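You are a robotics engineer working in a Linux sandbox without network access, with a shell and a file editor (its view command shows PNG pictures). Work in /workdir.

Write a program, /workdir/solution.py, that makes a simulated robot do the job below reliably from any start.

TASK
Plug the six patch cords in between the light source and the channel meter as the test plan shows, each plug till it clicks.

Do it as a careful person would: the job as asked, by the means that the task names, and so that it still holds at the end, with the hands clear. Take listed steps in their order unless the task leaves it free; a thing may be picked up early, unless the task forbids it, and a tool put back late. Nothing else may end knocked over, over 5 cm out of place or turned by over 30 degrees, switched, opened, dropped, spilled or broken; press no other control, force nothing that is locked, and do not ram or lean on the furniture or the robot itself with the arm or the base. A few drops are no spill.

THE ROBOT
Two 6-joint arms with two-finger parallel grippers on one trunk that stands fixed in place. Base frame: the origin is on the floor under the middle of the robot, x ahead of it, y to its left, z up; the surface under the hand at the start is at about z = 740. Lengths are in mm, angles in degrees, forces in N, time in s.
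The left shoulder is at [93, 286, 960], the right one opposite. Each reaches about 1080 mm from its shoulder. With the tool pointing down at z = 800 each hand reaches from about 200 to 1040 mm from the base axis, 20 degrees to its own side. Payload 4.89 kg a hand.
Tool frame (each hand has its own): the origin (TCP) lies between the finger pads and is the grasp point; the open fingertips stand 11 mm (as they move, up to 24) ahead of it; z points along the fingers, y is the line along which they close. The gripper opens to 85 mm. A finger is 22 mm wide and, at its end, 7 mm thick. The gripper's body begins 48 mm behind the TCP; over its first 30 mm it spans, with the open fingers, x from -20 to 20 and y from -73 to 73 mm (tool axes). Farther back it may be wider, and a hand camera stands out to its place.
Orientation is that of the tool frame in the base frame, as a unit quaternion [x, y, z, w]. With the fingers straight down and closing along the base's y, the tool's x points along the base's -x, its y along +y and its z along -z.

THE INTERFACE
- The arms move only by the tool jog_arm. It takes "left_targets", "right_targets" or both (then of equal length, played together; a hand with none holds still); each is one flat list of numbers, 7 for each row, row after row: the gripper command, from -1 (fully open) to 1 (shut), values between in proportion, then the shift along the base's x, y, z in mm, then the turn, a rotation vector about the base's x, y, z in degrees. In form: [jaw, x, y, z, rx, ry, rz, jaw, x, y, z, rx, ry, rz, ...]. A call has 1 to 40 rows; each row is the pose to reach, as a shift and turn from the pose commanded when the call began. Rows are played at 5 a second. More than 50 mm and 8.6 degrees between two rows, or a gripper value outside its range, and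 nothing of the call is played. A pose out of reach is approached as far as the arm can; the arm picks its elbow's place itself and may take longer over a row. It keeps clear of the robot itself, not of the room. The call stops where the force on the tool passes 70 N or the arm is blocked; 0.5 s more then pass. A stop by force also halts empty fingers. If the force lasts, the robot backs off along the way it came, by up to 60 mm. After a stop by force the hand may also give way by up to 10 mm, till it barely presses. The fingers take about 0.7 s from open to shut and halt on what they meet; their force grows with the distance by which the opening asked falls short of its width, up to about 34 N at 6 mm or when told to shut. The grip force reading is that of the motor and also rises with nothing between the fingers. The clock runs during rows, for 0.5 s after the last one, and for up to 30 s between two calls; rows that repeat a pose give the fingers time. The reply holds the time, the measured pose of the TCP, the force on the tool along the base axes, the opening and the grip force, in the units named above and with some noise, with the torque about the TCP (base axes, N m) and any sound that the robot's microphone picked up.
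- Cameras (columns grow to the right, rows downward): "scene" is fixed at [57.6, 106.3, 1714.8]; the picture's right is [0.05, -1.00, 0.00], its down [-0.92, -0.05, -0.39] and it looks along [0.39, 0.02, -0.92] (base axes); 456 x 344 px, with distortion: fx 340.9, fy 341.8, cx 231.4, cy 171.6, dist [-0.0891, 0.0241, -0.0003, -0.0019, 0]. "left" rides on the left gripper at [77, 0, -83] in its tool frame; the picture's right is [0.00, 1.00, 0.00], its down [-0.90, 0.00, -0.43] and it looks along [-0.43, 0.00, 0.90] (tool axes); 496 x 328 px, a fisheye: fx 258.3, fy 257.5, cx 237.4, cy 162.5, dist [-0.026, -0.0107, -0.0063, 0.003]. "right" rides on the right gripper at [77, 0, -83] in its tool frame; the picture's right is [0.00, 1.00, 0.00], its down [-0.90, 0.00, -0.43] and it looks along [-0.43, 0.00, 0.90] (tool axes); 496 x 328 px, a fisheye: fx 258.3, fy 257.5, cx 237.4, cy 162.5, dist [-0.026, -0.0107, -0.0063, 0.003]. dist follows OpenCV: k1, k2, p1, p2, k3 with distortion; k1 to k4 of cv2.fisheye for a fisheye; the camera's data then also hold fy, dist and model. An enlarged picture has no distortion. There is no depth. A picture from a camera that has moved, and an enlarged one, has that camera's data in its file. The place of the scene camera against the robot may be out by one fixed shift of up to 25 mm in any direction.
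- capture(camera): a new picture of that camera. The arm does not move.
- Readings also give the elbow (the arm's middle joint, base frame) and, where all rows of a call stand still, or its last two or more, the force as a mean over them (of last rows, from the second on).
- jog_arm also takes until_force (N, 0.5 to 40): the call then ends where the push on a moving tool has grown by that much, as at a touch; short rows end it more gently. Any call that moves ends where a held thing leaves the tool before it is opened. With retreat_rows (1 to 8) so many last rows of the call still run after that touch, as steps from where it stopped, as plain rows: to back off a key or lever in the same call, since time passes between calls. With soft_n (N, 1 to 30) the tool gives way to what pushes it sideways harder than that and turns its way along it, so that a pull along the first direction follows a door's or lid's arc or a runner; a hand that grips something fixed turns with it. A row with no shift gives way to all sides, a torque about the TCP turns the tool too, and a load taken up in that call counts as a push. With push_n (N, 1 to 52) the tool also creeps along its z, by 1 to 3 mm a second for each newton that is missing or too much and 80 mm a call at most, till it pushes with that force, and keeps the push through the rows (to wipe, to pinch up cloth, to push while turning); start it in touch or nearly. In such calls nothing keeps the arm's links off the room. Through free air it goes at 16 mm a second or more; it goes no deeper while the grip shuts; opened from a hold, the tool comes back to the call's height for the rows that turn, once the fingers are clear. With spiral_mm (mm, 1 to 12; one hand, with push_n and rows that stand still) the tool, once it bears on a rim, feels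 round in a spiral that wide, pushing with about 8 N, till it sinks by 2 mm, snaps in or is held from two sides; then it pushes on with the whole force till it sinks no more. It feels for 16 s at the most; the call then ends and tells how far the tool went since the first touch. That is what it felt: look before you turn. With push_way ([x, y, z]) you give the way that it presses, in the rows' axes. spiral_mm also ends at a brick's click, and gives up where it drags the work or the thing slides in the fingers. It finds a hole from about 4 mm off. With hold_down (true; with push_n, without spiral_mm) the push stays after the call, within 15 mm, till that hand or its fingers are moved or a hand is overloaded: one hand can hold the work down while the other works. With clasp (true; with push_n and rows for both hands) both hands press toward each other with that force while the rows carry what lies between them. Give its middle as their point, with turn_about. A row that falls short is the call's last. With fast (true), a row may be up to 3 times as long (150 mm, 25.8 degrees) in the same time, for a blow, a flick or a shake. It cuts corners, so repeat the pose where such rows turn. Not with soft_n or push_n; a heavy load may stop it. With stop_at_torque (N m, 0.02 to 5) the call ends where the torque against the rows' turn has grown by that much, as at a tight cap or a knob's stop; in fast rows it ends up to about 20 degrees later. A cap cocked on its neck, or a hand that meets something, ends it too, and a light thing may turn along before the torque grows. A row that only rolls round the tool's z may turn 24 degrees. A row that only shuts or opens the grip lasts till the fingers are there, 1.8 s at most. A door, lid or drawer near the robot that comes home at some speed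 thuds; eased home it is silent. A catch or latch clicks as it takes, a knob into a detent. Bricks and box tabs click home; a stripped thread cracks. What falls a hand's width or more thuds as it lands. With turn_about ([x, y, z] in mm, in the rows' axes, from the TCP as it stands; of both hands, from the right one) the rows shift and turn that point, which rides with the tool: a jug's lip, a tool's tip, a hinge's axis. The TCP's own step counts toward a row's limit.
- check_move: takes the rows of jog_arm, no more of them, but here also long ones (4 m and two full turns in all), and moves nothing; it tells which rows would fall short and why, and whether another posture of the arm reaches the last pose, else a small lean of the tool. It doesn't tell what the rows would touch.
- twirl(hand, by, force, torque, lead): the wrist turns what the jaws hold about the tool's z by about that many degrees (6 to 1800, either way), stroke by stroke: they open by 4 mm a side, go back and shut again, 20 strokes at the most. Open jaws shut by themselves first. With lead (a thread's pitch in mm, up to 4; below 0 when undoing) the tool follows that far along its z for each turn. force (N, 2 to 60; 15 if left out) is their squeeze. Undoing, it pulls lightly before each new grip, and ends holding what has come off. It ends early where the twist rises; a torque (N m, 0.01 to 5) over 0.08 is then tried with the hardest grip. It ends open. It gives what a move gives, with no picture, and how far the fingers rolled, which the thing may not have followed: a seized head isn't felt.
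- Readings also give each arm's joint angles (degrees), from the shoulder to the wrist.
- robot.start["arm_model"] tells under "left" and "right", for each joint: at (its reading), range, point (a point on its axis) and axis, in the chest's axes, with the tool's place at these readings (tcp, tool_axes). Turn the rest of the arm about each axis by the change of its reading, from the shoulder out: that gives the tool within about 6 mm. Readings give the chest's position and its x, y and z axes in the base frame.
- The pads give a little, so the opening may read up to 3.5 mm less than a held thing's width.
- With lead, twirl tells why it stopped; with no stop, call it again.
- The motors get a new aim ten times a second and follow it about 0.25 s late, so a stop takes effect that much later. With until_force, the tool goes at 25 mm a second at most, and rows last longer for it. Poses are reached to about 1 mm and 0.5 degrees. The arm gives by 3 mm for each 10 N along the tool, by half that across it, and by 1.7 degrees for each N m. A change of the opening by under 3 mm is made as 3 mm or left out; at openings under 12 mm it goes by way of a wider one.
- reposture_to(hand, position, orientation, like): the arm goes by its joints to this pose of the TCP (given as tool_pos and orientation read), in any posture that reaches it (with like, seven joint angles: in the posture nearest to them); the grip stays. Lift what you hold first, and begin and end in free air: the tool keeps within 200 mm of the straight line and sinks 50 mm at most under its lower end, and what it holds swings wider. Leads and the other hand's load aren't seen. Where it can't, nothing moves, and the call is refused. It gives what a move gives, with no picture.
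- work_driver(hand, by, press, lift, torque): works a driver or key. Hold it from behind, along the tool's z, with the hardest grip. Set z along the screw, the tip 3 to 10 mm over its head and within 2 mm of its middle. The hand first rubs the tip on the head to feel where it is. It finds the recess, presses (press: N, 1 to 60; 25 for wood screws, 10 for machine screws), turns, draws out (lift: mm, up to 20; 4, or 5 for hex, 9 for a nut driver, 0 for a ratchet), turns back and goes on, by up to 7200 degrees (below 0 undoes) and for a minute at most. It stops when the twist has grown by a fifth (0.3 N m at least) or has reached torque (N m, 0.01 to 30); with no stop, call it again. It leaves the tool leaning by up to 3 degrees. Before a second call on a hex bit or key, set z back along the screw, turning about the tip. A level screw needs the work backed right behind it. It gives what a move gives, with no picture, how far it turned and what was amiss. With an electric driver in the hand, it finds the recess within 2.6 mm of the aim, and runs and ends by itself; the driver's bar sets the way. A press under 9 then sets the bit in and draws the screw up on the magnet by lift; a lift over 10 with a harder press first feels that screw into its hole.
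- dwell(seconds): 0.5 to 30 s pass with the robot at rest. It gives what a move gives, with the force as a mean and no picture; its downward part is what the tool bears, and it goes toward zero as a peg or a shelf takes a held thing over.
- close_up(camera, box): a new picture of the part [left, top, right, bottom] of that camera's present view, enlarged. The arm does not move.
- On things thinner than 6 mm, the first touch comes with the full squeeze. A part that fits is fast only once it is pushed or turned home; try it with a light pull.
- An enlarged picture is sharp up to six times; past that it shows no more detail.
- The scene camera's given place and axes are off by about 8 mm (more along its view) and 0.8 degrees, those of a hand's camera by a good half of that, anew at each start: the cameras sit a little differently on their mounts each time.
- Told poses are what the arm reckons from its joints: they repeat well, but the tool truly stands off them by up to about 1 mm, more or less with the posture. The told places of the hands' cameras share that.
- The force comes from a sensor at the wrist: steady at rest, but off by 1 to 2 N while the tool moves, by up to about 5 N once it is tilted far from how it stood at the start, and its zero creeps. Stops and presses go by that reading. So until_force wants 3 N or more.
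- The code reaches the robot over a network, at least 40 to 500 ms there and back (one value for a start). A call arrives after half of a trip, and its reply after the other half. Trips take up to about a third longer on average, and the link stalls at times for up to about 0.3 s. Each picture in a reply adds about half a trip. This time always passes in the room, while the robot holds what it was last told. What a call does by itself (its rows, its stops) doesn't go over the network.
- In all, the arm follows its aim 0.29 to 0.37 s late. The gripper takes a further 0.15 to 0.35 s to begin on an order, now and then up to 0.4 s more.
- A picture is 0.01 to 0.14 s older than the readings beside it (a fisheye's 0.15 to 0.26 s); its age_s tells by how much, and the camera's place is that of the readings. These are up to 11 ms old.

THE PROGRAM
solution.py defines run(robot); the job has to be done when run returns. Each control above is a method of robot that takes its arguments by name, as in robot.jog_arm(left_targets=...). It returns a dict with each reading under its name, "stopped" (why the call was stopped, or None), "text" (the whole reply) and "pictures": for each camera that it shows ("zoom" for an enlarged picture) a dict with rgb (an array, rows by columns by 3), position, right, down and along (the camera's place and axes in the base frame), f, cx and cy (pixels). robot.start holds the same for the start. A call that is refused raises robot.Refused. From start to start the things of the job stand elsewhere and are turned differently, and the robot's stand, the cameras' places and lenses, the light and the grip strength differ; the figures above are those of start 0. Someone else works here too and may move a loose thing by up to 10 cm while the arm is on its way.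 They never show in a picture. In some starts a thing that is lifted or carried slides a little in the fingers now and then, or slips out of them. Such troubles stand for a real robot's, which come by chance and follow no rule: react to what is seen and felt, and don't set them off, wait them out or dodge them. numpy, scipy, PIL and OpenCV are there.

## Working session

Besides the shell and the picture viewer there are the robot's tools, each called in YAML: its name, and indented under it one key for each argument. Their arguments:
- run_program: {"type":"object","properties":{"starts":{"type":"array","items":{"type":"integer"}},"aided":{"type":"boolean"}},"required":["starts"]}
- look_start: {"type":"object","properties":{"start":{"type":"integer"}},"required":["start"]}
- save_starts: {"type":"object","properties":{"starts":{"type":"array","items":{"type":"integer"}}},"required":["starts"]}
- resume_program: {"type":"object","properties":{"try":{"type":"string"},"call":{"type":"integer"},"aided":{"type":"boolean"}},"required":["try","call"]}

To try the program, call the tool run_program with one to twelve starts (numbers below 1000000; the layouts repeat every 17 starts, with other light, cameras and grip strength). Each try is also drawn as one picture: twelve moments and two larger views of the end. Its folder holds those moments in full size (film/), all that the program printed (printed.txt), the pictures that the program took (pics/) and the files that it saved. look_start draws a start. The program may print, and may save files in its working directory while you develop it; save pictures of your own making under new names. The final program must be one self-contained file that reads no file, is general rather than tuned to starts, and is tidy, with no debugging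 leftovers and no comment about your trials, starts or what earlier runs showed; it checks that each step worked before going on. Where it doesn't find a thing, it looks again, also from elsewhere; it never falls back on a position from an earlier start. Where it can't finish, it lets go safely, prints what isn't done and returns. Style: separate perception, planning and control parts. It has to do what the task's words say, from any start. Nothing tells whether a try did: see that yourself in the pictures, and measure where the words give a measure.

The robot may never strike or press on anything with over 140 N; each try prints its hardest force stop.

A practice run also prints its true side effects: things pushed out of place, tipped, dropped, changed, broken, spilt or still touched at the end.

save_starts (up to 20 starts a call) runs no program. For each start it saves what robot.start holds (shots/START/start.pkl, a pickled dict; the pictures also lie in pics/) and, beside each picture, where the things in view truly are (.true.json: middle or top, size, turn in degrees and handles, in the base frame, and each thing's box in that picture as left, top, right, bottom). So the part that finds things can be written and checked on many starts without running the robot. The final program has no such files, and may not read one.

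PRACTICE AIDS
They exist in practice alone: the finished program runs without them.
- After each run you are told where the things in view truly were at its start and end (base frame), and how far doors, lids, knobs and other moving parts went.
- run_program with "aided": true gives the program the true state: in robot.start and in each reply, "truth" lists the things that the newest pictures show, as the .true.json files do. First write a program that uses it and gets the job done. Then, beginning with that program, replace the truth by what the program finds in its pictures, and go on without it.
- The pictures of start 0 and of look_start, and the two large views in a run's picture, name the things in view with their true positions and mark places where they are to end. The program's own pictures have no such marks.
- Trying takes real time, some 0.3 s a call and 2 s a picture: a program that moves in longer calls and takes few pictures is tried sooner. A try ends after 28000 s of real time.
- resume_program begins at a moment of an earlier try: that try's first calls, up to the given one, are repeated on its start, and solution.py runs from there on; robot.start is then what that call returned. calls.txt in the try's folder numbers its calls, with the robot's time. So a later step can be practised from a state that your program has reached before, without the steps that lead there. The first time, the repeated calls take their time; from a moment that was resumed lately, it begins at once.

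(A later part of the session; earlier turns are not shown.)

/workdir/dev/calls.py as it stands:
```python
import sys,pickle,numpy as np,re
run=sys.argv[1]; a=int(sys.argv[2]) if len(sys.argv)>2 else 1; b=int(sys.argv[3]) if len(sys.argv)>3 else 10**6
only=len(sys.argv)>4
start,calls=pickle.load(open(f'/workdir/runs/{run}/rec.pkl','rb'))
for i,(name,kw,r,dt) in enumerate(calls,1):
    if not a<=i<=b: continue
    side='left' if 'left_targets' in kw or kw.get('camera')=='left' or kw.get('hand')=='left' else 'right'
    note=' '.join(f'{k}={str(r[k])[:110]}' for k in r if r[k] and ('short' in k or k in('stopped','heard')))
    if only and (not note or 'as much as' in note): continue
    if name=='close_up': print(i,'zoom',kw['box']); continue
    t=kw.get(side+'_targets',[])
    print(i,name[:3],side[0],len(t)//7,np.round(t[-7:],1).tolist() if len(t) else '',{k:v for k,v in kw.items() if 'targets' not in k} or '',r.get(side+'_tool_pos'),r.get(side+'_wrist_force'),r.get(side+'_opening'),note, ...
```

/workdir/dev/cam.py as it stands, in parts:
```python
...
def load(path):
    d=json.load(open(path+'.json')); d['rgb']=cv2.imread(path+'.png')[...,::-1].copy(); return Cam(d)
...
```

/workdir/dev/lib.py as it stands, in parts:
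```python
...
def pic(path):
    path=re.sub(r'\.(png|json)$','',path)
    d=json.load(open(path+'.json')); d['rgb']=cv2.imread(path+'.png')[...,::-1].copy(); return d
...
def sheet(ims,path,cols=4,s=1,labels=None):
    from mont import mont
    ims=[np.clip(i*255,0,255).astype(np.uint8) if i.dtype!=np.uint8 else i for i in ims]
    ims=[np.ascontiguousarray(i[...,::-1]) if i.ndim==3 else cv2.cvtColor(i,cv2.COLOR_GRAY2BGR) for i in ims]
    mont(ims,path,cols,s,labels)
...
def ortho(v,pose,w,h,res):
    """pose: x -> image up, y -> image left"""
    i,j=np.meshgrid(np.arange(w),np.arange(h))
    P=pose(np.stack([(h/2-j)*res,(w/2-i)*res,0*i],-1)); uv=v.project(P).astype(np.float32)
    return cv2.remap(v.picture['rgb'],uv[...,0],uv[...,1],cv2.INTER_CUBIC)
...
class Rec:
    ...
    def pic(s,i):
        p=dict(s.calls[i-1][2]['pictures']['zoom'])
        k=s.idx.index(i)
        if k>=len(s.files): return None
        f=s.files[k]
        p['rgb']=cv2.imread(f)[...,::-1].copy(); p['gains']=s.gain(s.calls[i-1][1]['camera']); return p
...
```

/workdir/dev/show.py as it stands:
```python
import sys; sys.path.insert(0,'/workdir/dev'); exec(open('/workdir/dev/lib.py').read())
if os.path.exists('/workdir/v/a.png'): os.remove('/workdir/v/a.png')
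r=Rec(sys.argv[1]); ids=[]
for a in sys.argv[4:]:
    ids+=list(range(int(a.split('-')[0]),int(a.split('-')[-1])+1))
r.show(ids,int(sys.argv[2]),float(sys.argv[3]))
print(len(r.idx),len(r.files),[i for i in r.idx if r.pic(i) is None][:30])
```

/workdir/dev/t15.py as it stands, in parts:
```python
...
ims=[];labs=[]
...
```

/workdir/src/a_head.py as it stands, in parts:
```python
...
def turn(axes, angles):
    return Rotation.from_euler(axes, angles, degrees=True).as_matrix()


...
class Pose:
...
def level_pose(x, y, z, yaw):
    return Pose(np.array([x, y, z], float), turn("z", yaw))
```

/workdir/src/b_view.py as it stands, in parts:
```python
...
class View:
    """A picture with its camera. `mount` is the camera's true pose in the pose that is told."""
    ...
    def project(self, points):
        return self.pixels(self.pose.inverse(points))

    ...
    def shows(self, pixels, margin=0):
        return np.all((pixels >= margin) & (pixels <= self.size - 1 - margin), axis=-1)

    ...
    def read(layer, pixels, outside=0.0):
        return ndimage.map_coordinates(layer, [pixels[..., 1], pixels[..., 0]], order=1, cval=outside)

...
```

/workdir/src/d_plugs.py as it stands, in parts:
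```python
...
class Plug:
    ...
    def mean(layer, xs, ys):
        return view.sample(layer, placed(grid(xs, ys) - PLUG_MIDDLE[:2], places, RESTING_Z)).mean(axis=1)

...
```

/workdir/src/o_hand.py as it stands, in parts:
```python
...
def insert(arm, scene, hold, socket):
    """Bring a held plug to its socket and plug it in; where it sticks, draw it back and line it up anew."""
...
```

```bash
cd /workdir && python3 dev/brief.py 017_start13 017_start44; cat runs/017_start13/printed.txt; ls runs/017_start13/pics | tail -5; ls shots | head -30 | tr '\n' ' '; python3 - <<'E'
import json,glob
f=sorted(glob.glob('/workdir/shots/13/**/*.true.json',recursive=True))
print(f)
d=json.load(open(f[-1]))
for t in (d if isinstance(d,list) else d.get('things',d)):
    if 'plug' in str(t) : print(t)
E
```

```text
## 017_start13

  41 gre2 t1 @46(532,22,-1) | 7.1/4N -1.1/17N*
  72 oraC t1 @78(530,323,29 z7 p1 r3 s0.8) | 7.0/3N -1.9/14N*
 106 aquA t1 @111(529,164,17 z7 p1 r2 s0.7) | 7.9/4N -0.5/16N*
 139 greE t1 @144(531,70,-8) | 7.2/4N -1.7/14N*
 172 aqu3 t1 DRAG
 192 ora4 t1 @197(506,364,29 z9 p5 r-6 s0.7) | 7.7/5N -0.0/19N*
 224 bluF t1 @229(509,216,-2 z7 p3 r-6 s0.8) route5 | 7.3/4N -1.1/14N*
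 264 aqu3 t2 DRAG
 280 aqu3 t3 DRAG
 296 vio6 t1 @302(457,-38,31 z7 p0 r1 s0.9) | 7.2/3N -0.5/15N*
 328 vioD t1 @334(432,3,30 z7 p1 r-3 s0.7) | 7.5/4N -1.7/12N*
 362 blu5 t1 @367(537,266,-33) route4 back24 | 7.7/5N -2.1/14N*
 399 yel1 t1 @404(467,-128,4) | 8.7/6Ns 3.1/-3Ns 0.0/25N*
 431 yelB t1 @436(473,-175,2) | 6.8/4N -1.3/15N*
 465 aqu3 t4 DRAG
 481 aqu3 t5 @486(481,-20,-17 z12 p8 r54 s0.6) route5 closed11.20 back24 LAY
 511 aqu3 t6 @516(508,43,20 z12 p13 r-16 s0.8) | 6.6/3N -0.7/16N*
544 inspect 0 {0: -2.0, 1: -1.0, 2: -1.0, 3: -1.3, 4: -0.9, 5: -1.1}
552 inspect 1 {0: -0.0, 1: -0.2, 2: -0.3, 3: -0.2, 4: -0.5, 5: -0.8}
## 017_start44

  41 oraC t1 DRAG
  62 aquA t1 @67(502,102,20) | 6.7/4N -0.2/1N*s
  93 aqu3 t1 @98(520,57,24) | 7.6/6N -0.3/16N*
 126 greE t1 @131(440,-65,-70) route4 short7 !the fingers do not get
 153 greE t2 @158(441,-63,-71) route4 short2 back24 | 7.9/4N 7.2/2Ns | 8.9/5N 8.8/2Ns SPIRAL | 6.1/-1N 0.1/14N -4.3/15N*
 213 gre2 t1 @218(406,-72,-4) | 8.2/6N -0.3/16N*
 244 vio6 t1 @249(424,-158,-8) | 7.0/6N -0.6/19N*
 275 vioD t1 @280(432,-112,4) | 7.6/6N -0.3/18N*
 306 bluF t1 @312(500,185,-9) | 7.4/4N -2.2/10N*
 338 blu5 t1 @343(507,233,-9) route4 back24 | 7.5/4N -0.9/15N*
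 375 oraC t2 @380(467,293,7) | 6.2/4N -1.2/17N*
 408 yel1 t1 @414(437,-234,-25) | 7.6/6N 0.2/18N*
 440 yelB t1 @445(415,-277,-29) | 9.4/-0Ns -0.5/15N*
 472 ora4 t1 @478(607,344,7) | 6.7/3N -0.9/14N*
507 inspect 0 {0: -1.7, 1: -0.3, 2: -0.4, 3: -0.4, 4: 0.2, 5: -2.0}
516 inspect 1 {0: -0.3, 1: -0.4, 2: 0.2, 3: -0.6, 4: -0.5, 5: -0.6}
All six cords are plugged in as the test plan shows.
real 1979 s, in calls 1866 s
605_zoom.png
606_zoom.json
606_zoom.png
607_zoom.json
607_zoom.png
0 1 10 11 12 13 14 15 16 2 3 4 5 6 7 8 9 ['/workdir/shots/13/pics/000_left.true.json', '/workdir/shots/13/pics/000_right.true.json', '/workdir/shots/13/pics/000_scene.true.json']
{'name': 'orange plug', 'centre': [506.0, 366.0, 746.0], 'size': [14.0, 11.0, 54.0], 'yaw': -60.0, 'tilt': 90, 'foot_top_z': [740.0, 751.0], 'box': [146, 212, 163, 220]}
{'name': 'orange plug', 'centre': [530.0, 324.0, 746.0], 'size': [14.0, 11.0, 54.0], 'yaw': -60.0, 'tilt': 89, 'foot_top_z': [740.0, 752.0], 'box': [152, 198, 169, 205]}
{'name': 'blue plug', 'centre': [536.0, 267.0, 745.0], 'size': [14.0, 11.0, 54.0], 'yaw': -122.0, 'tilt': 90, 'foot_top_z': [740.0, 751.0], 'box': [171, 180, 176, 197]}
{'name': 'blue plug', 'centre': [511.0, 227.0, 745.0], 'size': [14.0, 11.0, 54.0], 'yaw': -121.0, 'tilt': 90, 'foot_top_z': [740.0, 751.0], 'box': [185, 178, 191, 194]}
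{'name': 'teal plug', 'centre': [530.0, 165.0, 745.0], 'size': [14.0, 11.0, 54.0], 'yaw': -72.0, 'tilt': 90, 'foot_top_z': [740.0, 751.0], 'box': [191, 164, 207, 174]}
{'name': 'teal plug', 'centre': [543.0, 119.0, 745.0], 'size': [14.0, 11.0, 54.0], 'yaw': -77.0, 'tilt': 90, 'foot_top_z': [740.0, 751.0], 'box': [200, 152, 214, 163]}
{'name': 'green plug', 'centre': [531.0, 71.0, 745.0], 'size': [14.0, 11.0, 54.0], 'yaw': -87.0, 'tilt': 90, 'foot_top_z': [740.0, 751.0], 'box': [214, 144, 227, 156]}
{'name': 'green plug', 'centre': [532.0, 24.0, 745.0], 'size': [14.0, 11.0, 54.0], 'yaw': -91.0, 'tilt': 90, 'foot_top_z': [740.0, 751.0], 'box': [225, 134, 237, 148]}
{'name': 'purple plug', 'centre': [433.0, 4.0, 745.0], 'size': [14.0, 11.0, 54.0], 'yaw': -59.0, 'tilt': 90, 'foot_top_z': [740.0, 751.0], 'box': [248, 155, 265, 162]}
{'name': 'purple plug', 'centre': [457.0, -37.0, 745.0], 'size': [14.0, 11.0, 54.0], 'yaw': -59.0, 'tilt': 90, 'foot_top_z': [740.0, 751.0], 'box': [253, 142, 269, 149]}
```

```bash
cd /workdir && grep -E "overview|drag |pinched|hooked|costs" runs/017_start13/log.txt | cut -c1-330; cat > dev/ov.py <<'E'
import sys; sys.path.insert(0,'/workdir/dev')
def dbg(*a): pass
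exec(open('/workdir/dev/lib.py').read())
def nums(s): return [float(x) for x in re.findall(r'-?\d+\.\d+',s)]
run=sys.argv[1]; cols=int(sys.argv[2]); res=float(sys.argv[3]); r=Rec(run); mounts={}; panels=[]
for l in r.log:
    w=l.split()
    if len(w)>2 and w[1]=='cal':
        n=nums(l); mounts[w[2]]=Pose(np.array(n[:3]),turn('ZYX',n[3:6])); panels.append(np.array(n[6:9]))
mid=np.mean(panels,0); ims=[]; labs=[]
want=[int(a) for a in sys.argv[4:]]
for l in r.log:
    if ' overview ' not in l: continue
    i=int(l.split()[0]); nv=int(l.split()[-1])
    if want and i not in want: continue
    ids=[j for j in r.idx if j<=i][-nv:][:3]
    views=[View(r.pic(j),mounts[r.calls[j-1][1]['camera']]) for j in ids]
    pose=level_pose(mid[0]-110,mid[1],744,0); w,h=int(760/res),int(330/res)
    I,J=np.meshgrid(np.arange(w),np.arange(h)); P=pose(np.stack([(h/2-J)*res,(w/2-I)*res,0*I],-1))
    near=np.argmin([np.where(v.shows(v.project(P),1),np.linalg.norm(P-v.pose.p,axis=-1),1e9) for v in views],0)
    im=np.choose(near[...,None],[ortho(v,pose,w,h,res) for v in views]); ims.append(im); labs.append(str(i))
sheet(ims,'/workdir/v/a.png',cols,1,labs)
E
python3 dev/ov.py 017_start13 2 1.1 41 106 139 172 192 264 280 296 465 481
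```

```text
  41 overview or1.00/0.0(530,323,30) or1.00/0.0(505,363,30) ye1.00/0.0(467,-128,6) ye1.00/0.0(472,-176,4) gr1.00/0.0(530,70,2) gr1.00/0.0(531,23,-2) aq1.00/0.0(529,163,18) aq1.00/0.0(543,118,14) bl1.00/0.0(535,266,-32) bl1.00/0.0(509,225,-32) vi1.00/1.0(432,3,30) vi1.00/0.0(457,-38,30) views 3
  41 costs gr23>11:8.86 or323>02:8.96 vi-38>15:9.46 or323>13:10.23 gr70>04:10.28 aq163>00:10.92 drags or363<bl266:0.3 or363<bl225:0.5 gr70<aq163:0.2 gr70<aq118:0.4 aq118<gr70:0.2 aq118<gr23:0.1 bl266<or323:1.0 bl266<or363:0.8 bl225<or323:0.8 bl225<or363:0.4
  72 overview or1.00/0.0(531,324,30) or1.00/0.0(505,365,30) ye1.00/0.0(467,-127,6) ye1.00/0.0(471,-176,4) gr1.00/0.0(529,71,4) aq1.00/0.0(542,118,14) aq1.00/0.0(530,164,18) bl1.00/0.0(511,226,-32) bl1.00/0.0(536,267,-32) vi1.00/0.0(456,-39,30) vi0.89/1.0(433,2,30) views 3
  72 costs or324>02:8.93 or324>13:9.88 gr71>04:10.33 aq164>00:10.67 aq118>12:11.19 aq164>12:11.23 drags or365<bl226:0.5 or365<bl267:0.2 gr71<aq118:0.4 gr71<aq164:0.2 aq118<gr71:0.5 bl226<or324:0.8 bl226<or365:0.3 bl267<or324:1.0 bl267<or365:0.8
 106 overview or1.00/0.0(503,360,30) ye1.00/0.0(469,-179,4) ye1.00/0.0(465,-131,4) gr1.00/0.0(527,67,2) aq1.00/0.0(525,158,16) aq1.00/0.0(540,115,12) bl1.00/1.0(533,262,-32) bl1.00/1.0(507,220,-32) vi1.00/0.0(451,-41,30) vi0.93/1.0(432,-1,30) views 3
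 106 costs aq158>00:7.75 or360>13:8.00 gr67>04:9.09 aq115>12:9.75 vi-41>15:9.95 bl220>14:10.06 drags or360<bl262:0.1 or360<bl220:0.2 gr67<aq158:0.2 gr67<aq115:0.4 aq115<gr67:0.4 bl262<or360:0.8
 139 overview or1.00/0.0(503,360,30) ye1.00/0.0(464,-130,4) ye1.00/0.0(468,-179,4) gr1.00/0.0(527,66,-8) aq1.00/0.0(541,111,26) bl1.00/1.0(532,261,-32) bl1.00/1.0(506,220,-32) vi1.00/0.0(456,-41,30) vi0.95/1.0(431,-1,30) views 3
 139 costs gr66>04:9.57 or360>13:9.74 bl220>05:9.77 aq111>12:10.83 vi-1>03:12.12 vi-41>15:12.65 drags or360<bl261:0.1 or360<bl220:0.2 gr66<aq111:0.9 aq111<gr66:0.6 bl261<or360:0.8 bl261<aq111:0.3 bl220<aq111:0.3
 172 overview or1.00/0.0(503,360,30) ye1.00/0.0(468,-179,4) ye1.00/0.0(465,-130,4) aq1.00/0.0(549,154,-62) bl1.00/1.0(532,262,-32) bl0.92/1.0(509,223,-30) vi1.00/0.0(452,-43,30) vi1.00/0.0(431,1,30) views 3
 172 costs aq154>12:0.39 or360>13:8.57 vi-43>15:8.89 bl223>14:9.38 ye-130>10:10.36 bl223>05:10.59 drags or360<bl262:0.1 or360<bl223:0.2 bl262<or360:0.8 bl262<aq154:0.3 bl223<or360:0.3 bl223<aq154:0.3
 173 drag left [474.59 213.96 762.80] [-126.00 0.00 -180.00] [-88.39 -88.39 0.00]
 177 pinched 0.00 [0.71 -0.16 2.10] [0.00 0.02 -0.04]
 182 hooked [387.20 126.80 883.60] [2.21 2.93 -2.01]
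 184 hooked [405.10 151.10 939.40] [1.21 1.43 -2.01]
 192 overview or1.00/0.0(503,360,30) ye1.00/0.0(468,-179,4) ye1.00/0.0(464,-130,4) aq0.94/1.0(432,190,-30) bl1.00/1.0(507,220,-32) bl0.99/1.0(532,262,-32) vi1.00/0.0(427,-1,30) vi1.00/0.0(456,-41,30) views 3
 192 costs or360>13:7.86 bl220>05:7.89 vi-41>15:8.16 bl220>14:8.61 vi-1>03:9.73 aq190>12:9.93 drags or360<bl220:0.2 or360<bl262:0.1 bl220<aq190:0.3 bl262<or360:0.8
 224 overview ye1.00/0.0(468,-179,4) ye1.00/0.0(464,-130,4) aq0.93/1.0(456,191,2) bl1.00/0.0(508,214,-2) bl0.99/1.0(533,261,-32) vi1.00/0.0(455,-41,30) vi1.00/0.0(431,1,30) views 3
 224 costs bl214>05:6.52 vi-41>15:6.62 bl214>14:7.22 vi1>03:8.40 ye-130>10:8.41 vi1>15:9.02 drags aq191<bl214:0.9 aq191<bl261:0.3 bl214<aq191:0.7
 264 overview ye1.00/0.0(464,-131,4) ye0.99/0.0(467,-178,4) aq0.79/0.0(597,337,-6) bl0.94/1.0(532,261,-32) vi1.00/0.0(452,-43,30) vi1.00/0.0(432,1,30) views 3
 264 costs aq337>12:-3.17 vi-43>15:3.10 vi1>03:3.48 bl261>14:4.26 ye-131>10:4.48 ye-131>01:5.43 drags aq337<bl261:0.3
 265 drag left [522.55 183.44 765.22] [-130.00 25.00 -180.00] [-150.00 -0.00 0.00]
 269 pinched 2.00 [0.25 -0.04 4.68] [0.44 0.76 1.94]
 280 overview ye1.00/0.0(468,-178,4) ye1.00/0.0(465,-130,4) aq0.72/0.0(598,338,-6) bl0.97/1.0(532,262,-32) vi1.00/0.0(427,-2,30) vi1.00/0.0(452,-43,30) views 3
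 280 costs aq338>12:-3.45 vi-43>15:3.09 vi-2>03:3.48 bl262>14:4.27 ye-130>10:4.53 ye-130>01:5.48 drags 
 281 drag left [530.49 231.45 764.57] [-128.00 12.00 180.00] [-150.00 -0.00 0.00]
 285 pinched 0.40 [-0.19 -0.35 1.73] [-0.38 -0.36 0.66]
 296 overview ye1.00/0.0(465,-130,4) ye1.00/0.0(468,-179,4) aq0.74/1.0(480,175,-18) bl0.96/1.0(532,262,-32) vi1.00/0.0(427,-1,30) vi1.00/0.0(451,-43,30) views 3
 296 costs vi-43>15:6.01 bl262>14:6.34 vi-1>03:6.40 ye-130>10:6.74 vi-1>15:8.40 vi-43>03:8.67 drags 
 328 overview ye1.00/0.0(471,-176,4) ye0.89/1.0(466,-127,2) aq0.71/1.0(483,179,-18) bl0.89/1.0(537,266,-32) vi1.00/0.0(432,4,32) views 3
 328 costs vi4>03:6.15 bl266>14:6.28 aq179>12:10.29 ye-127>10:10.45 ye-176>10:11.36 ye-127>01:11.37 drags ye-176<vi4:0.3 ye-127<vi4:0.4 vi4<ye-176:0.1
 362 overview ye1.00/0.0(469,-178,4) ye1.00/0.0(465,-131,4) aq0.67/0.0(600,336,-8) bl0.97/1.0(533,261,-32) views 3
 362 costs bl261>14:2.49 ye-131>10:2.89 ye-131>01:4.79 ye-178>10:5.15 aq336>12:5.43 ye-178>01:7.29 drags aq336<bl261:0.1
 399 overview ye1.00/0.0(468,-178,4) ye1.00/0.0(464,-130,4) aq0.80/1.0(577,-91,-52) views 3
 399 costs ye-130>10:3.68 aq-91>12:4.18 ye-130>01:4.63 ye-178>10:5.93 ye-178>01:7.13 drags 
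 431 overview ye1.00/0.0(469,-179,2) aq0.82/1.0(578,-91,-54) views 3
 431 costs ye-179>01:3.19 aq-91>12:4.43 drags aq-91<ye-179:0.2
 465 overview aq0.82/1.0(578,-92,-52) views 3
 465 costs aq-92>12:3.55 drags 
 466 drag left [537.77 -38.15 764.57] [128.00 12.00 -180.00] [-108.25 62.50 0.00]
 470 pinched 1.10 [-0.17 -0.35 5.13] [-0.01 0.84 2.48]
 481 overview aq0.86/1.0(477,-25,-14) views 3
 481 costs aq-25>12:4.72 drags 
 511 overview aq1.00/0.0(507,39,22) views 3
 511 costs aq39>12:5.80 drags 
```

View /workdir/v/a.png

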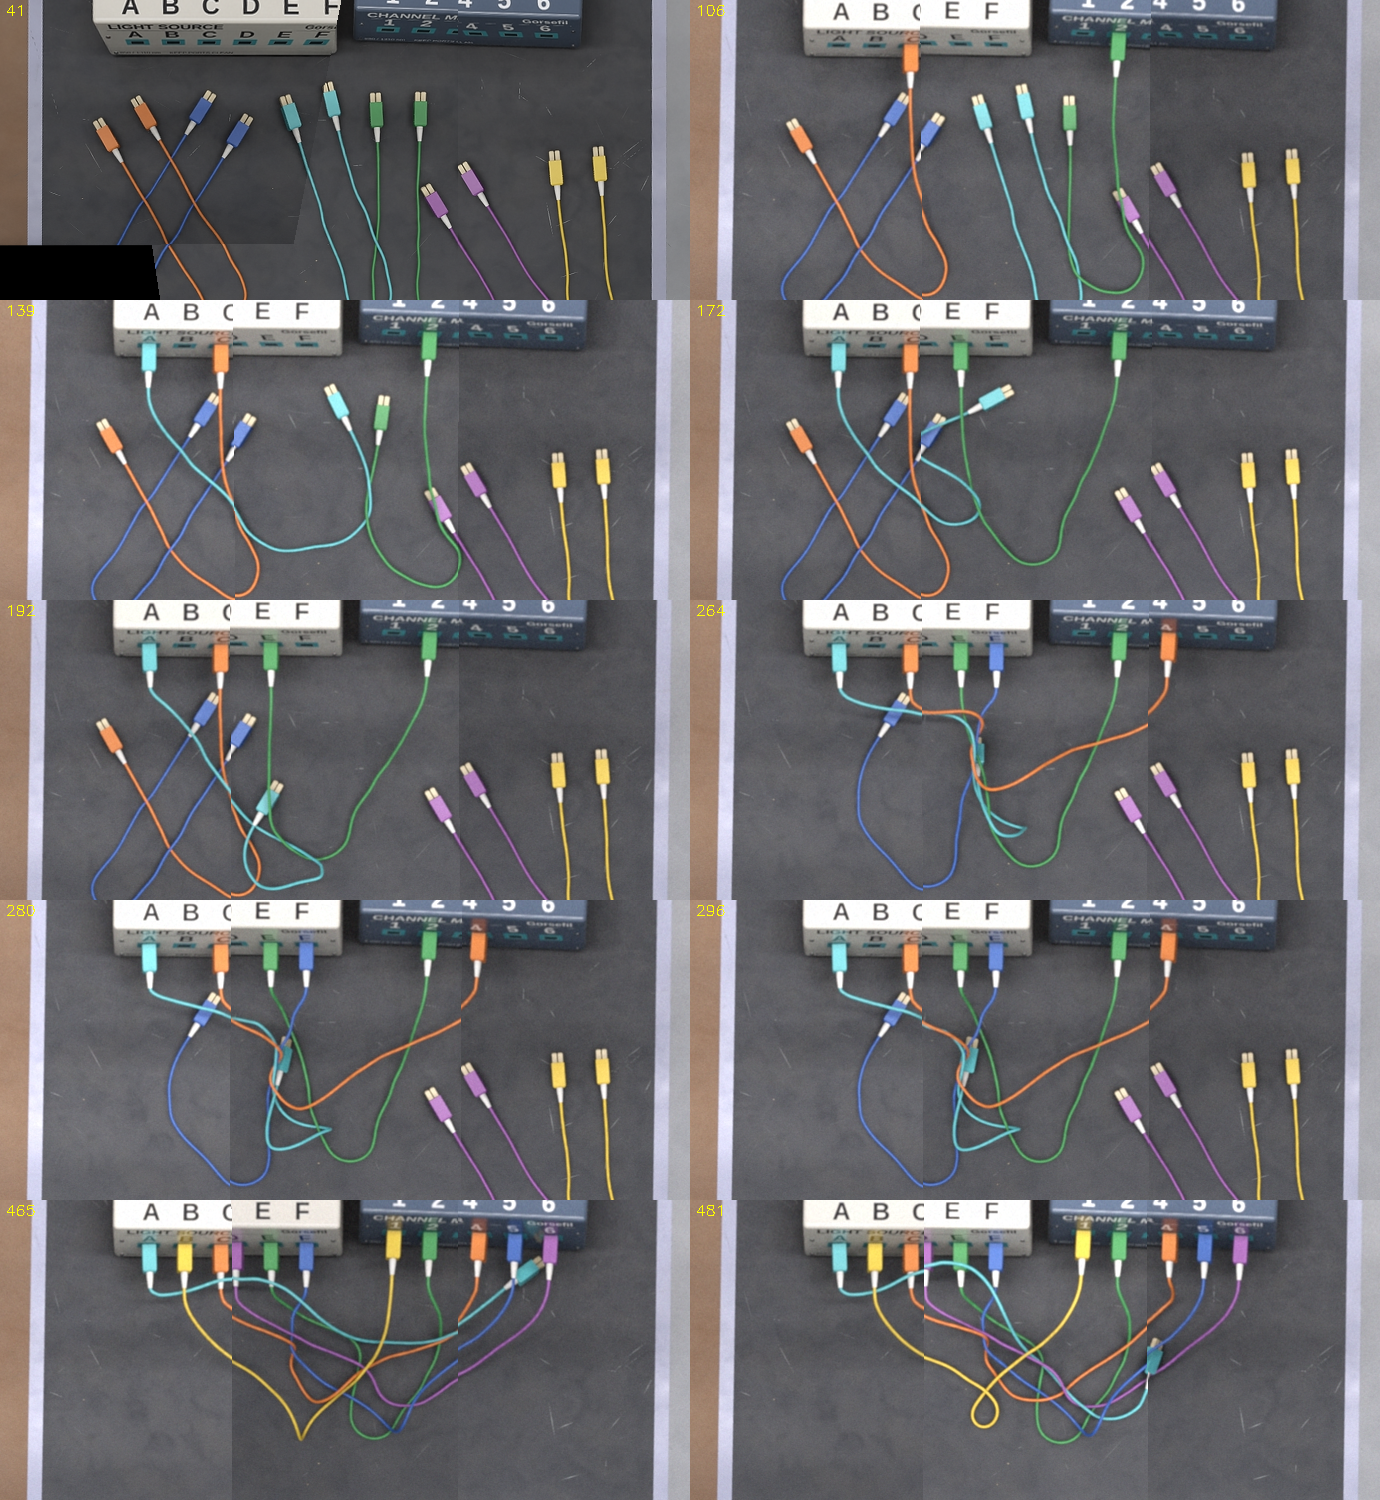

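```bash
cd /workdir && awk '$1>=126 && $1<=213' runs/017_start44/log.txt | cut -c1-200; python3 dev/calls.py 017_start44 168 206 | grep -v zoom | cut -c1-200; python3 dev/show.py 017_start44 4 0.6 129-204 | tail -1
```

```text
 126 overview or1.00/0.0(467,294,8) or0.69/0.0(611,347,16) ye1.00/0.0(436,-236,-24) ye1.00/0.0(414,-278,-28) gr1.00/1.0(440,-64,-70) gr0.95/0.0(404,-70,-22) bl1.00/0.0(499,186,-8) bl0.93/1.0(509,232,-
 126 costs gr-64>04:5.14 gr-70>04:5.14 vi-158>15:5.44 bl186>05:5.54 vi-113>03:5.95 or294>02:6.09 drags ye-236<vi-158:0.4 ye-236<vi-113:0.2
 126 ===== green (0, 4) try 1
 129 above [440.66 -65.11 745.50] [-70.00 0.00 0.00] 1.00
 131 behind [440.01 -65.20 745.50] [-69.77 0.00 0.00] 0.79 True
 132 route 4 [([3.0, -3.0, 10.0], 0.0)] grip [110.23 15.00 180.00] 22.00
 139 down [0.56 0.26 6.66] [-1.00 -0.20 0.00] True
 139 SETBACK the fingers do not get down beside the plug
 144 panel 0 [-0.58 -0.45 0.00] -0.04 0.93
 147 panel 1 [-0.22 0.51 0.00] 0.03 1.00
 153 overview or1.00/0.0(467,293,8) or0.67/0.0(611,344,12) ye1.00/0.0(435,-237,-24) ye1.00/0.0(413,-278,-28) gr1.00/1.0(439,-63,-72) gr0.94/0.0(403,-72,-18) bl1.00/0.0(499,186,-8) bl0.92/1.0(507,233,-
 153 costs gr-63>04:5.06 gr-72>04:5.06 vi-159>15:5.26 bl186>05:5.56 vi-114>03:5.87 or293>02:6.07 drags ye-237<vi-159:0.4 ye-237<vi-114:0.2
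 153 ===== green (0, 4) try 2
 156 above [439.72 -63.14 745.50] [-72.00 0.00 0.00] 1.00
 158 behind [440.57 -63.41 745.50] [-71.23 0.00 0.00] 0.57 True
 159 route 4 [([-0.0, -6.0, 10.0], 0.0)] grip [108.77 27.00 180.00] 22.00
 166 down [0.97 0.39 1.70] [1.66 -0.58 5.29] False
 167 closed 13.90
 170 free 24.00 False
 170 gripped [1.76 0.81 -0.00] 0.57 err [2.24 0.12 -1.11] [0.00 -0.13 -0.00]
 171 carried 13.90 [-0.46 -2.00 -0.03]  None
 172 panel 0 [0.04 1.20 0.00] 0.10 0.97
 174 inhand [0.46 0.09 -0.17] [0.00 -0.33 -0.00] 0.55 slide [0.11 0.02 0.07]
 174 socket [0.00 0.28 0.29] 0.41
 177 start [-13.27 0.64 0.39] [-0.30 0.02 0.14]
 178   push [-7.88 1.28 -0.13] [-4.36 1.08 0.33]  False
 179   push [-7.22 0.66 -0.49] [-2.25 0.51 -0.17]  True
 182 carried 13.60 [-0.22 -1.71 0.15]  None
 183 panel 0 [-0.21 -0.28 0.00] 0.03 0.97
 185 inhand [0.75 -0.28 -0.21] [0.00 0.18 0.00] 0.74 slide [0.33 0.10 0.04]
 185 socket [0.00 -1.25 0.23] 0.46
 188 start [-12.78 0.24 0.09] [0.06 0.02 -0.19]
 189   push [-8.88 0.26 -0.04] [-5.31 -0.47 0.54]  False
 190   push [-8.78 0.58 0.36] [-1.99 -0.52 0.26]  True
 192 spiral [9.59 1.08 0.09] stopped in row 7 (right hand): it sank and bears again, or is held from two sides; the commanded pose is now the measured one
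 194 carried 13.60 [-0.47 -1.99 0.42]  None
 195 panel 0 [0.43 1.04 0.00] 0.17 0.97
 197 inhand [2.28 0.54 -1.62] [0.00 0.88 0.00] 0.72 slide [0.38 0.64 0.89]
 199 inhand [-0.43 0.13 0.13] [0.00 0.10 0.00] 0.66 slide [0.04 0.04 0.05]
 199 socket [0.00 -1.09 0.12] 0.46
 200 start [-13.01 -0.06 -0.17] [-0.17 0.20 0.06]
 201   push [-6.11 0.22 0.03] [0.71 -0.49 0.10]  False
 202   push [-0.12 0.94 -0.85] [-14.16 0.25 1.66]  False
 203   push [4.28 1.05 -1.35] [-14.64 0.06 -0.68] snap False
 213 overview or1.00/0.0(467,293,8) or0.68/0.0(612,344,6) ye1.00/0.0(436,-237,-24) ye1.00/0.0(414,-279,-28) gr1.00/0.0(404,-74,-4) bl1.00/0.0(498,184,-10) bl0.96/1.0(508,232,-8) vi1.00/0.0(431,-115,4)
 213 costs gr-74>11:3.62 vi-160>15:3.82 bl184>05:4.12 vi-115>03:4.45 or293>02:4.70 or293>13:5.61 drags ye-237<vi-115:0.2 ye-237<vi-160:0.4
 213 ===== green (1, 1) try 1
168 jog r 2 [1.0, 0.0, 0.0, 5.0, 0.0, 0.0, 0.0]  [436.9, -52.6, 772.0] [0.2, -1.0, 1.5] 13.9  3s
169 jog r 4 [1.0, -7.7, 22.7, 0.0, 0.0, 0.0, 0.0] {'until_force': 5.0} [434.7, -45.1, 773.1] [1.4, -1.9, 2.6] 13.9 stopped=stopped in row 3 (right hand): the force on the tool changed by as much as wa
171 jog r 25 [1.0, 76.3, 130.5, 91.4, -0.1, -0.1, 71.3] {'until_force': 7.0} [509.8, 85.8, 863.7] [-0.4, -2.1, -0.2] 13.9  32s
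173 jog r 9 [1.0, 2.2, 1.1, -55.0, 0.0, 0.0, 0.1] {'until_force': 7.0} [512.6, 86.6, 808.7] [-0.1, -2.3, 0.4] 13.9  6s
175 jog r 5 [1.0, 10.0, 0.2, 0.0, 0.0, 0.0, 0.0] {'until_force': 7.0} [522.6, 87.4, 808.8] [-0.4, -1.8, 0.1] 13.9  3s
176 jog r 3 [1.0, 0.3, -0.8, -0.3, -0.1, -0.0, 0.2]  [522.9, 85.8, 808.6] [-0.4, -1.9, 0.1] 13.9  2s
177 jog r 3 [1.0, -0.0, 0.8, -0.1, -0.2, -0.0, -0.3]  [522.7, 87.3, 808.9] [-0.2, -1.7, 0.0] 13.9  2s
178 jog r 8 [1.0, 6.9, -0.0, 0.0, 0.0, 0.0, 0.0] {'until_force': np.float64(9.0)} [528.2, 87.8, 808.5] [-4.6, -0.6, 0.5] 13.9  4s
179 jog r 12 [1.0, 12.0, -0.1, 0.0, 0.0, 0.0, 0.0] {'until_force': np.float64(18.64231989714685)} [528.9, 87.2, 808.2] [-2.5, -1.2, -0.1] 13.6 stopped=stopped in row 8 (right hand): the force on the t
180 jog r 2 [1.0, -1.0, 0.0, 0.0, 0.0, 0.0, 0.0]  [528.7, 87.2, 808.0] [-1.5, -1.2, -1.0] 13.6  1s
181 jog r 15 [1.0, -15.8, 0.1, 0.0, 0.0, 0.0, 0.0]  [513.3, 86.8, 807.9] [-0.1, -1.8, 0.1] 13.6  7s
182 jog r 10 [1.0, -2.2, 0.1, 55.4, 0.3, 0.0, 0.1] {'until_force': 7.0} [510.5, 86.8, 863.6] [-0.1, -1.7, 0.2] 13.6  8s
184 jog r 9 [1.0, 1.8, -0.3, -55.0, -0.0, 0.0, 0.0] {'until_force': 7.0} [511.9, 86.8, 808.7] [-0.4, -1.6, 0.3] 13.6  6s
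186 jog r 5 [1.0, 10.0, -1.3, 0.0, 0.0, 0.0, 0.0] {'until_force': 7.0} [522.2, 85.8, 808.4] [-1.4, -1.7, 0.1] 13.6  3s
187 jog r 3 [1.0, 0.5, -0.8, 0.1, -0.4, -0.2, 0.0]  [522.6, 84.7, 808.6] [-0.9, -1.8, 0.4] 13.6  2s
188 jog r 3 [1.0, 0.1, 0.3, -0.1, 0.2, -0.0, -0.1]  [523.0, 85.3, 808.6] [-0.7, -1.6, -0.1] 13.6  2s
189 jog r 8 [1.0, 6.5, -0.0, 0.0, 0.0, 0.0, 0.0] {'until_force': np.float64(9.0)} [527.0, 85.3, 808.6] [-6.0, -2.2, 0.6] 13.6  3s
190 jog r 12 [1.0, 12.0, -0.1, 0.0, 0.0, 0.0, 0.0] {'until_force': np.float64(17.692932434443648)} [527.1, 85.6, 809.0] [-2.7, -2.3, 0.5] 13.6 stopped=stopped in row 7 (right hand): the force on the t
191 jog r 2 [1.0, -2.6, 0.0, 0.0, 0.0, 0.0, 0.0]  [524.7, 85.5, 808.9] [-0.3, -1.9, 0.2] 13.6  2s
192 jog r 7 [1.0, 0.0, 0.0, 0.0, 0.0, 0.0, 0.0] {'push_n': 8, 'spiral_mm': 3, 'push_way': [0.9999794159054508, -0.006416211139982258, 0.0]} [534.6, 85.2, 809.1] [-0.8, -2.0, 0.6] 13.6 stopped=stopped 
193 jog r 20 [1.0, -21.6, 0.1, 0.0, 0.0, 0.0, 0.0]  [513.3, 85.4, 808.8] [-0.1, -1.8, 0.2] 13.6  9s
194 jog r 10 [1.0, -2.3, 0.8, 54.5, -0.3, -0.7, -1.0] {'until_force': 7.0} [511.1, 86.4, 864.2] [-0.4, -2.1, 0.7] 13.6  9s
196 jog r 9 [1.0, 2.6, 0.9, -55.0, 0.0, -0.0, 0.2] {'until_force': 7.0} [513.5, 86.9, 808.8] [-0.5, -1.7, 0.4] 13.6  7s
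198 jog r 3 [1.0, -2.6, -0.5, 1.2, -0.0, -0.9, 0.0] {'until_force': 7.0} [511.1, 86.9, 809.8] [0.2, -1.9, 0.2] 13.6  2s
200 jog r 5 [1.0, 10.0, -1.1, 0.0, 0.0, 0.0, 0.0] {'until_force': 7.0} [520.8, 85.4, 809.7] [-1.1, -1.9, 0.1] 13.6  4s
201 jog r 8 [1.0, 7.1, -0.0, 0.0, 0.0, 0.0, 0.0] {'until_force': np.float64(9.0)} [527.7, 85.7, 809.9] [-0.2, -2.7, 0.2] 13.6  5s
202 jog r 12 [1.0, 12.0, -0.0, 0.0, 0.0, 0.0, 0.0] {'until_force': np.float64(23.711678201446993)} [534.0, 86.3, 809.4] [-15.2, -1.7, 1.7] 13.6  8s
203 jog r 5 [1.0, 3.5, -0.0, 0.0, 0.0, 0.0, 0.0] {'until_force': np.float64(16.839053430496037)} [538.4, 86.4, 808.9] [-13.5, -1.6, -0.1] 13.6 heard=snap 4s
204 jog r 2 [1.0, -4.8, 0.0, 0.0, 0.0, 0.0, 0.0]  [538.3, 86.4, 808.6] [-3.0, -0.4, -2.1] 13.6  2s
205 jog r 3 [0.5, 0.0, 0.0, 0.0, 0.0, 0.0, 0.0]  [539.3, 85.9, 809.7] [-0.8, -1.5, -0.1] 22.4  2s
206 jog r 4 [0.5, -9.4, -0.1, 25.0, 0.0, 0.0, 0.0] {'until_force': 10.0} [529.5, 85.6, 834.8] [0.3, -1.8, 0.1] 22.4  1s
146 146 []
```

View /workdir/v/a.png

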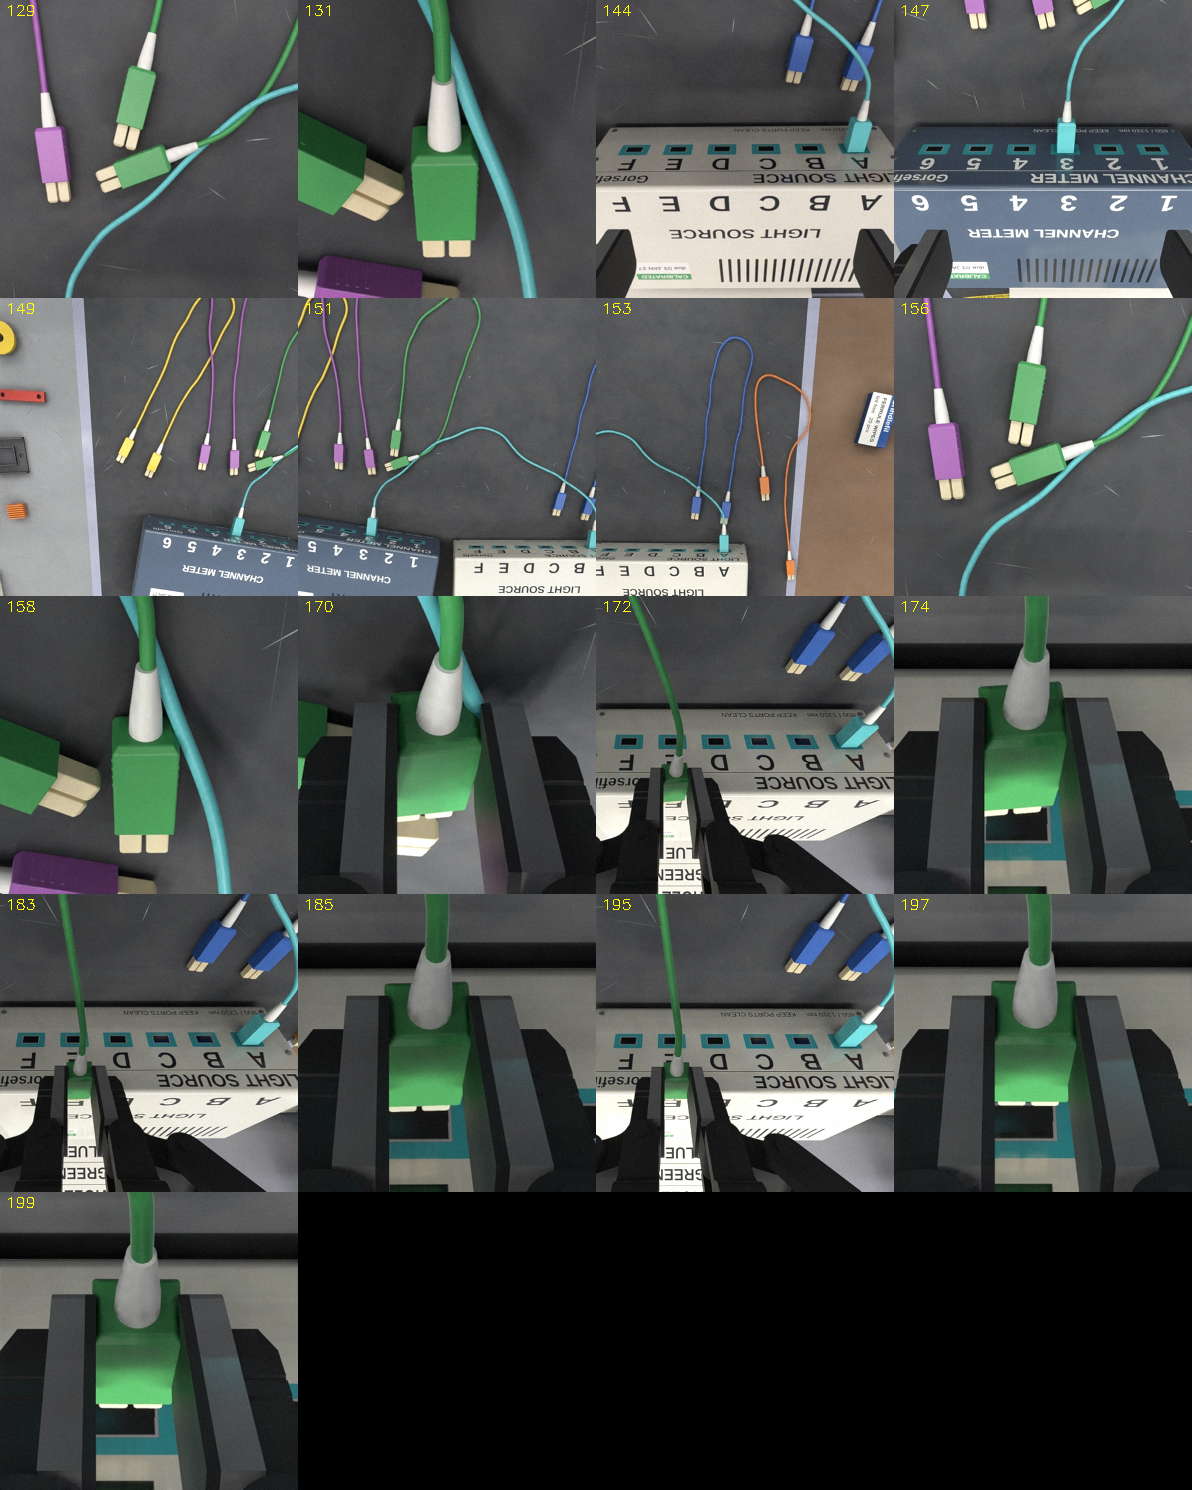

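```bash
cd /workdir && cat > dev/t31.py <<'E'
import re,glob,sys,numpy as np
def nums(s): return [float(x) for x in re.findall(r'-?\d+\.\d+',s)]
rows=[]
for d in sorted(glob.glob('/workdir/runs/'+sys.argv[1])):
    cur=None
    for l in open(d+'/log.txt'):
        w=l.split()
        if len(w)<2: continue
        n=nums(l)
        if w[1]=='=====': cur=dict(run=d[-11:],call=w[0],col=w[2],push=[],starts=[]); rows.append(cur)
        if cur is None: continue
        if w[1]=='behind': cur['flat']='True' in l; cur['bs']=n[6]
        if w[1]=='closed': cur['closed']=n[0]
        if w[1]=='gripped': cur['share']=n[3]; cur['err']=n[4:7]+[n[8]]
        if w[1]=='start': cur['starts'].append(n[:3])
        if w[1]=='push': cur['push'].append((n[0],n[3],'snap' in l,'True' in l))
rows=[r for r in rows if 'share' in r and r['starts']]
E=np.array([r['err'] for r in rows if r['flat']]); print(len(rows),np.percentile(E,[2,16,50,84,98],axis=0).round(2))
print('share',np.percentile([r['share'] for r in rows if r['flat']],[2,5,16,50]))
for r in rows:
    bad=len(r['starts'])>1 or not r['push'][-1][2]
    if bad or r['closed']>13.85 or r['flat'] and (r['share']<0.66 or abs(r['err'][0]+.4)>1.2): print('BAD' if bad else '   ',r['run'],r['call'],r['col'],r['flat'],r['bs'],r['closed'],r['share'],r['err'],r['starts'][0],[(p[0],p[1]) for p in r['push'][:2]])
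E
python3 dev/t31.py '01[5-7]_*'
```

```text
280 [[-1.09 -0.1  -0.66  0.38]
 [-0.57 -0.03 -0.26  0.94]
 [-0.21  0.    0.03  1.17]
 [ 0.21  0.02  0.27  1.35]
 [ 0.83  0.05  0.68  1.66]]
share [0.6908 0.71   0.83   0.84  ]
    015_start12 350 aqua True 0.72 13.5 0.48 [2.2, -0.04, -1.49, 1.01] [-13.18, 0.34, 0.89] [(-7.08, -3.62), (0.46, -16.48)]
    015_start26 143 blue True 0.76 13.7 0.63 [0.83, -0.04, -0.4, 0.95] [-13.07, -0.01, -0.14] [(-7.16, -5.19), (1.47, -14.29)]
    015_start27 429 green True 0.7 13.7 0.63 [-0.21, -0.03, 0.08, 1.33] [-13.45, 0.07, 0.49] [(-6.97, -4.08), (0.5, -15.1)]
    016_start13 323 yellow True 0.65 13.6 0.83 [1.03, 0.0, -0.9, 1.34] [-12.92, 0.39, 0.39] [(-8.17, -5.06), (0.21, -15.8)]
BAD 016_start37 68 green True 0.8 13.7 0.84 [-0.66, -0.02, 0.39, 1.08] [-13.51, 0.22, -0.69] [(-10.2, -0.52), (-8.02, -4.61)]
BAD 016_start40 68 aqua True 0.65 13.7 0.84 [-0.67, -0.03, 0.31, 1.51] [-13.86, -0.5, -0.4] [(-9.86, 0.11), (-8.09, -4.3)]
BAD 016_start41 193 yellow False 0.78 13.6 0.84 [-2.16, 0.02, 1.38, 2.19] [-12.3, -0.09, -0.74] [(-9.76, 0.33), (-8.45, -6.67)]
BAD 016_start41 454 violet False 0.68 14.0 0.58 [-1.26, 0.15, -0.72, 6.58] [-13.57, 0.13, -0.44] [(-12.4, 0.18)]
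    017_start35 136 blue True 0.85 13.6 0.84 [-1.97, 0.1, 1.31, 1.66] [-12.18, -0.04, 0.66] [(-6.23, -2.7), (2.39, -13.27)]
    017_start35 168 blue True 0.88 13.6 0.84 [-1.61, 0.08, 1.06, 1.35] [-12.41, 0.45, -0.49] [(-7.42, -4.15), (1.55, -11.63)]
BAD 017_start44 153 green True 0.57 13.9 0.57 [2.24, 0.12, -1.11, -0.13] [-13.27, 0.64, 0.39] [(-7.88, -4.36), (-7.22, -2.25)]
    017_start44 306 blue True 0.85 13.6 0.7 [1.29, 0.05, -0.86, 0.89] [-12.42, 0.63, -0.63] [(-7.36, -3.79), (2.16, -10.1)]
    017_start44 472 orange True 0.8 13.6 0.63 [0.39, -0.01, -0.32, 0.31] [-12.76, 0.22, 0.12] [(-6.74, -3.28), (0.91, -14.4)]
    017_start50 72 aqua True 0.82 13.5 0.85 [0.87, -0.01, -0.71, 0.7] [-14.08, 0.58, 0.05] [(-7.57, -5.68), (1.96, -13.94)]
BAD 017_start50 292 violet True 0.68 13.5 0.84 [-0.82, -0.05, 0.45, 1.2] [-12.82, 0.52, -0.9] [(-10.28, 0.27), (-9.42, -8.21)]
```

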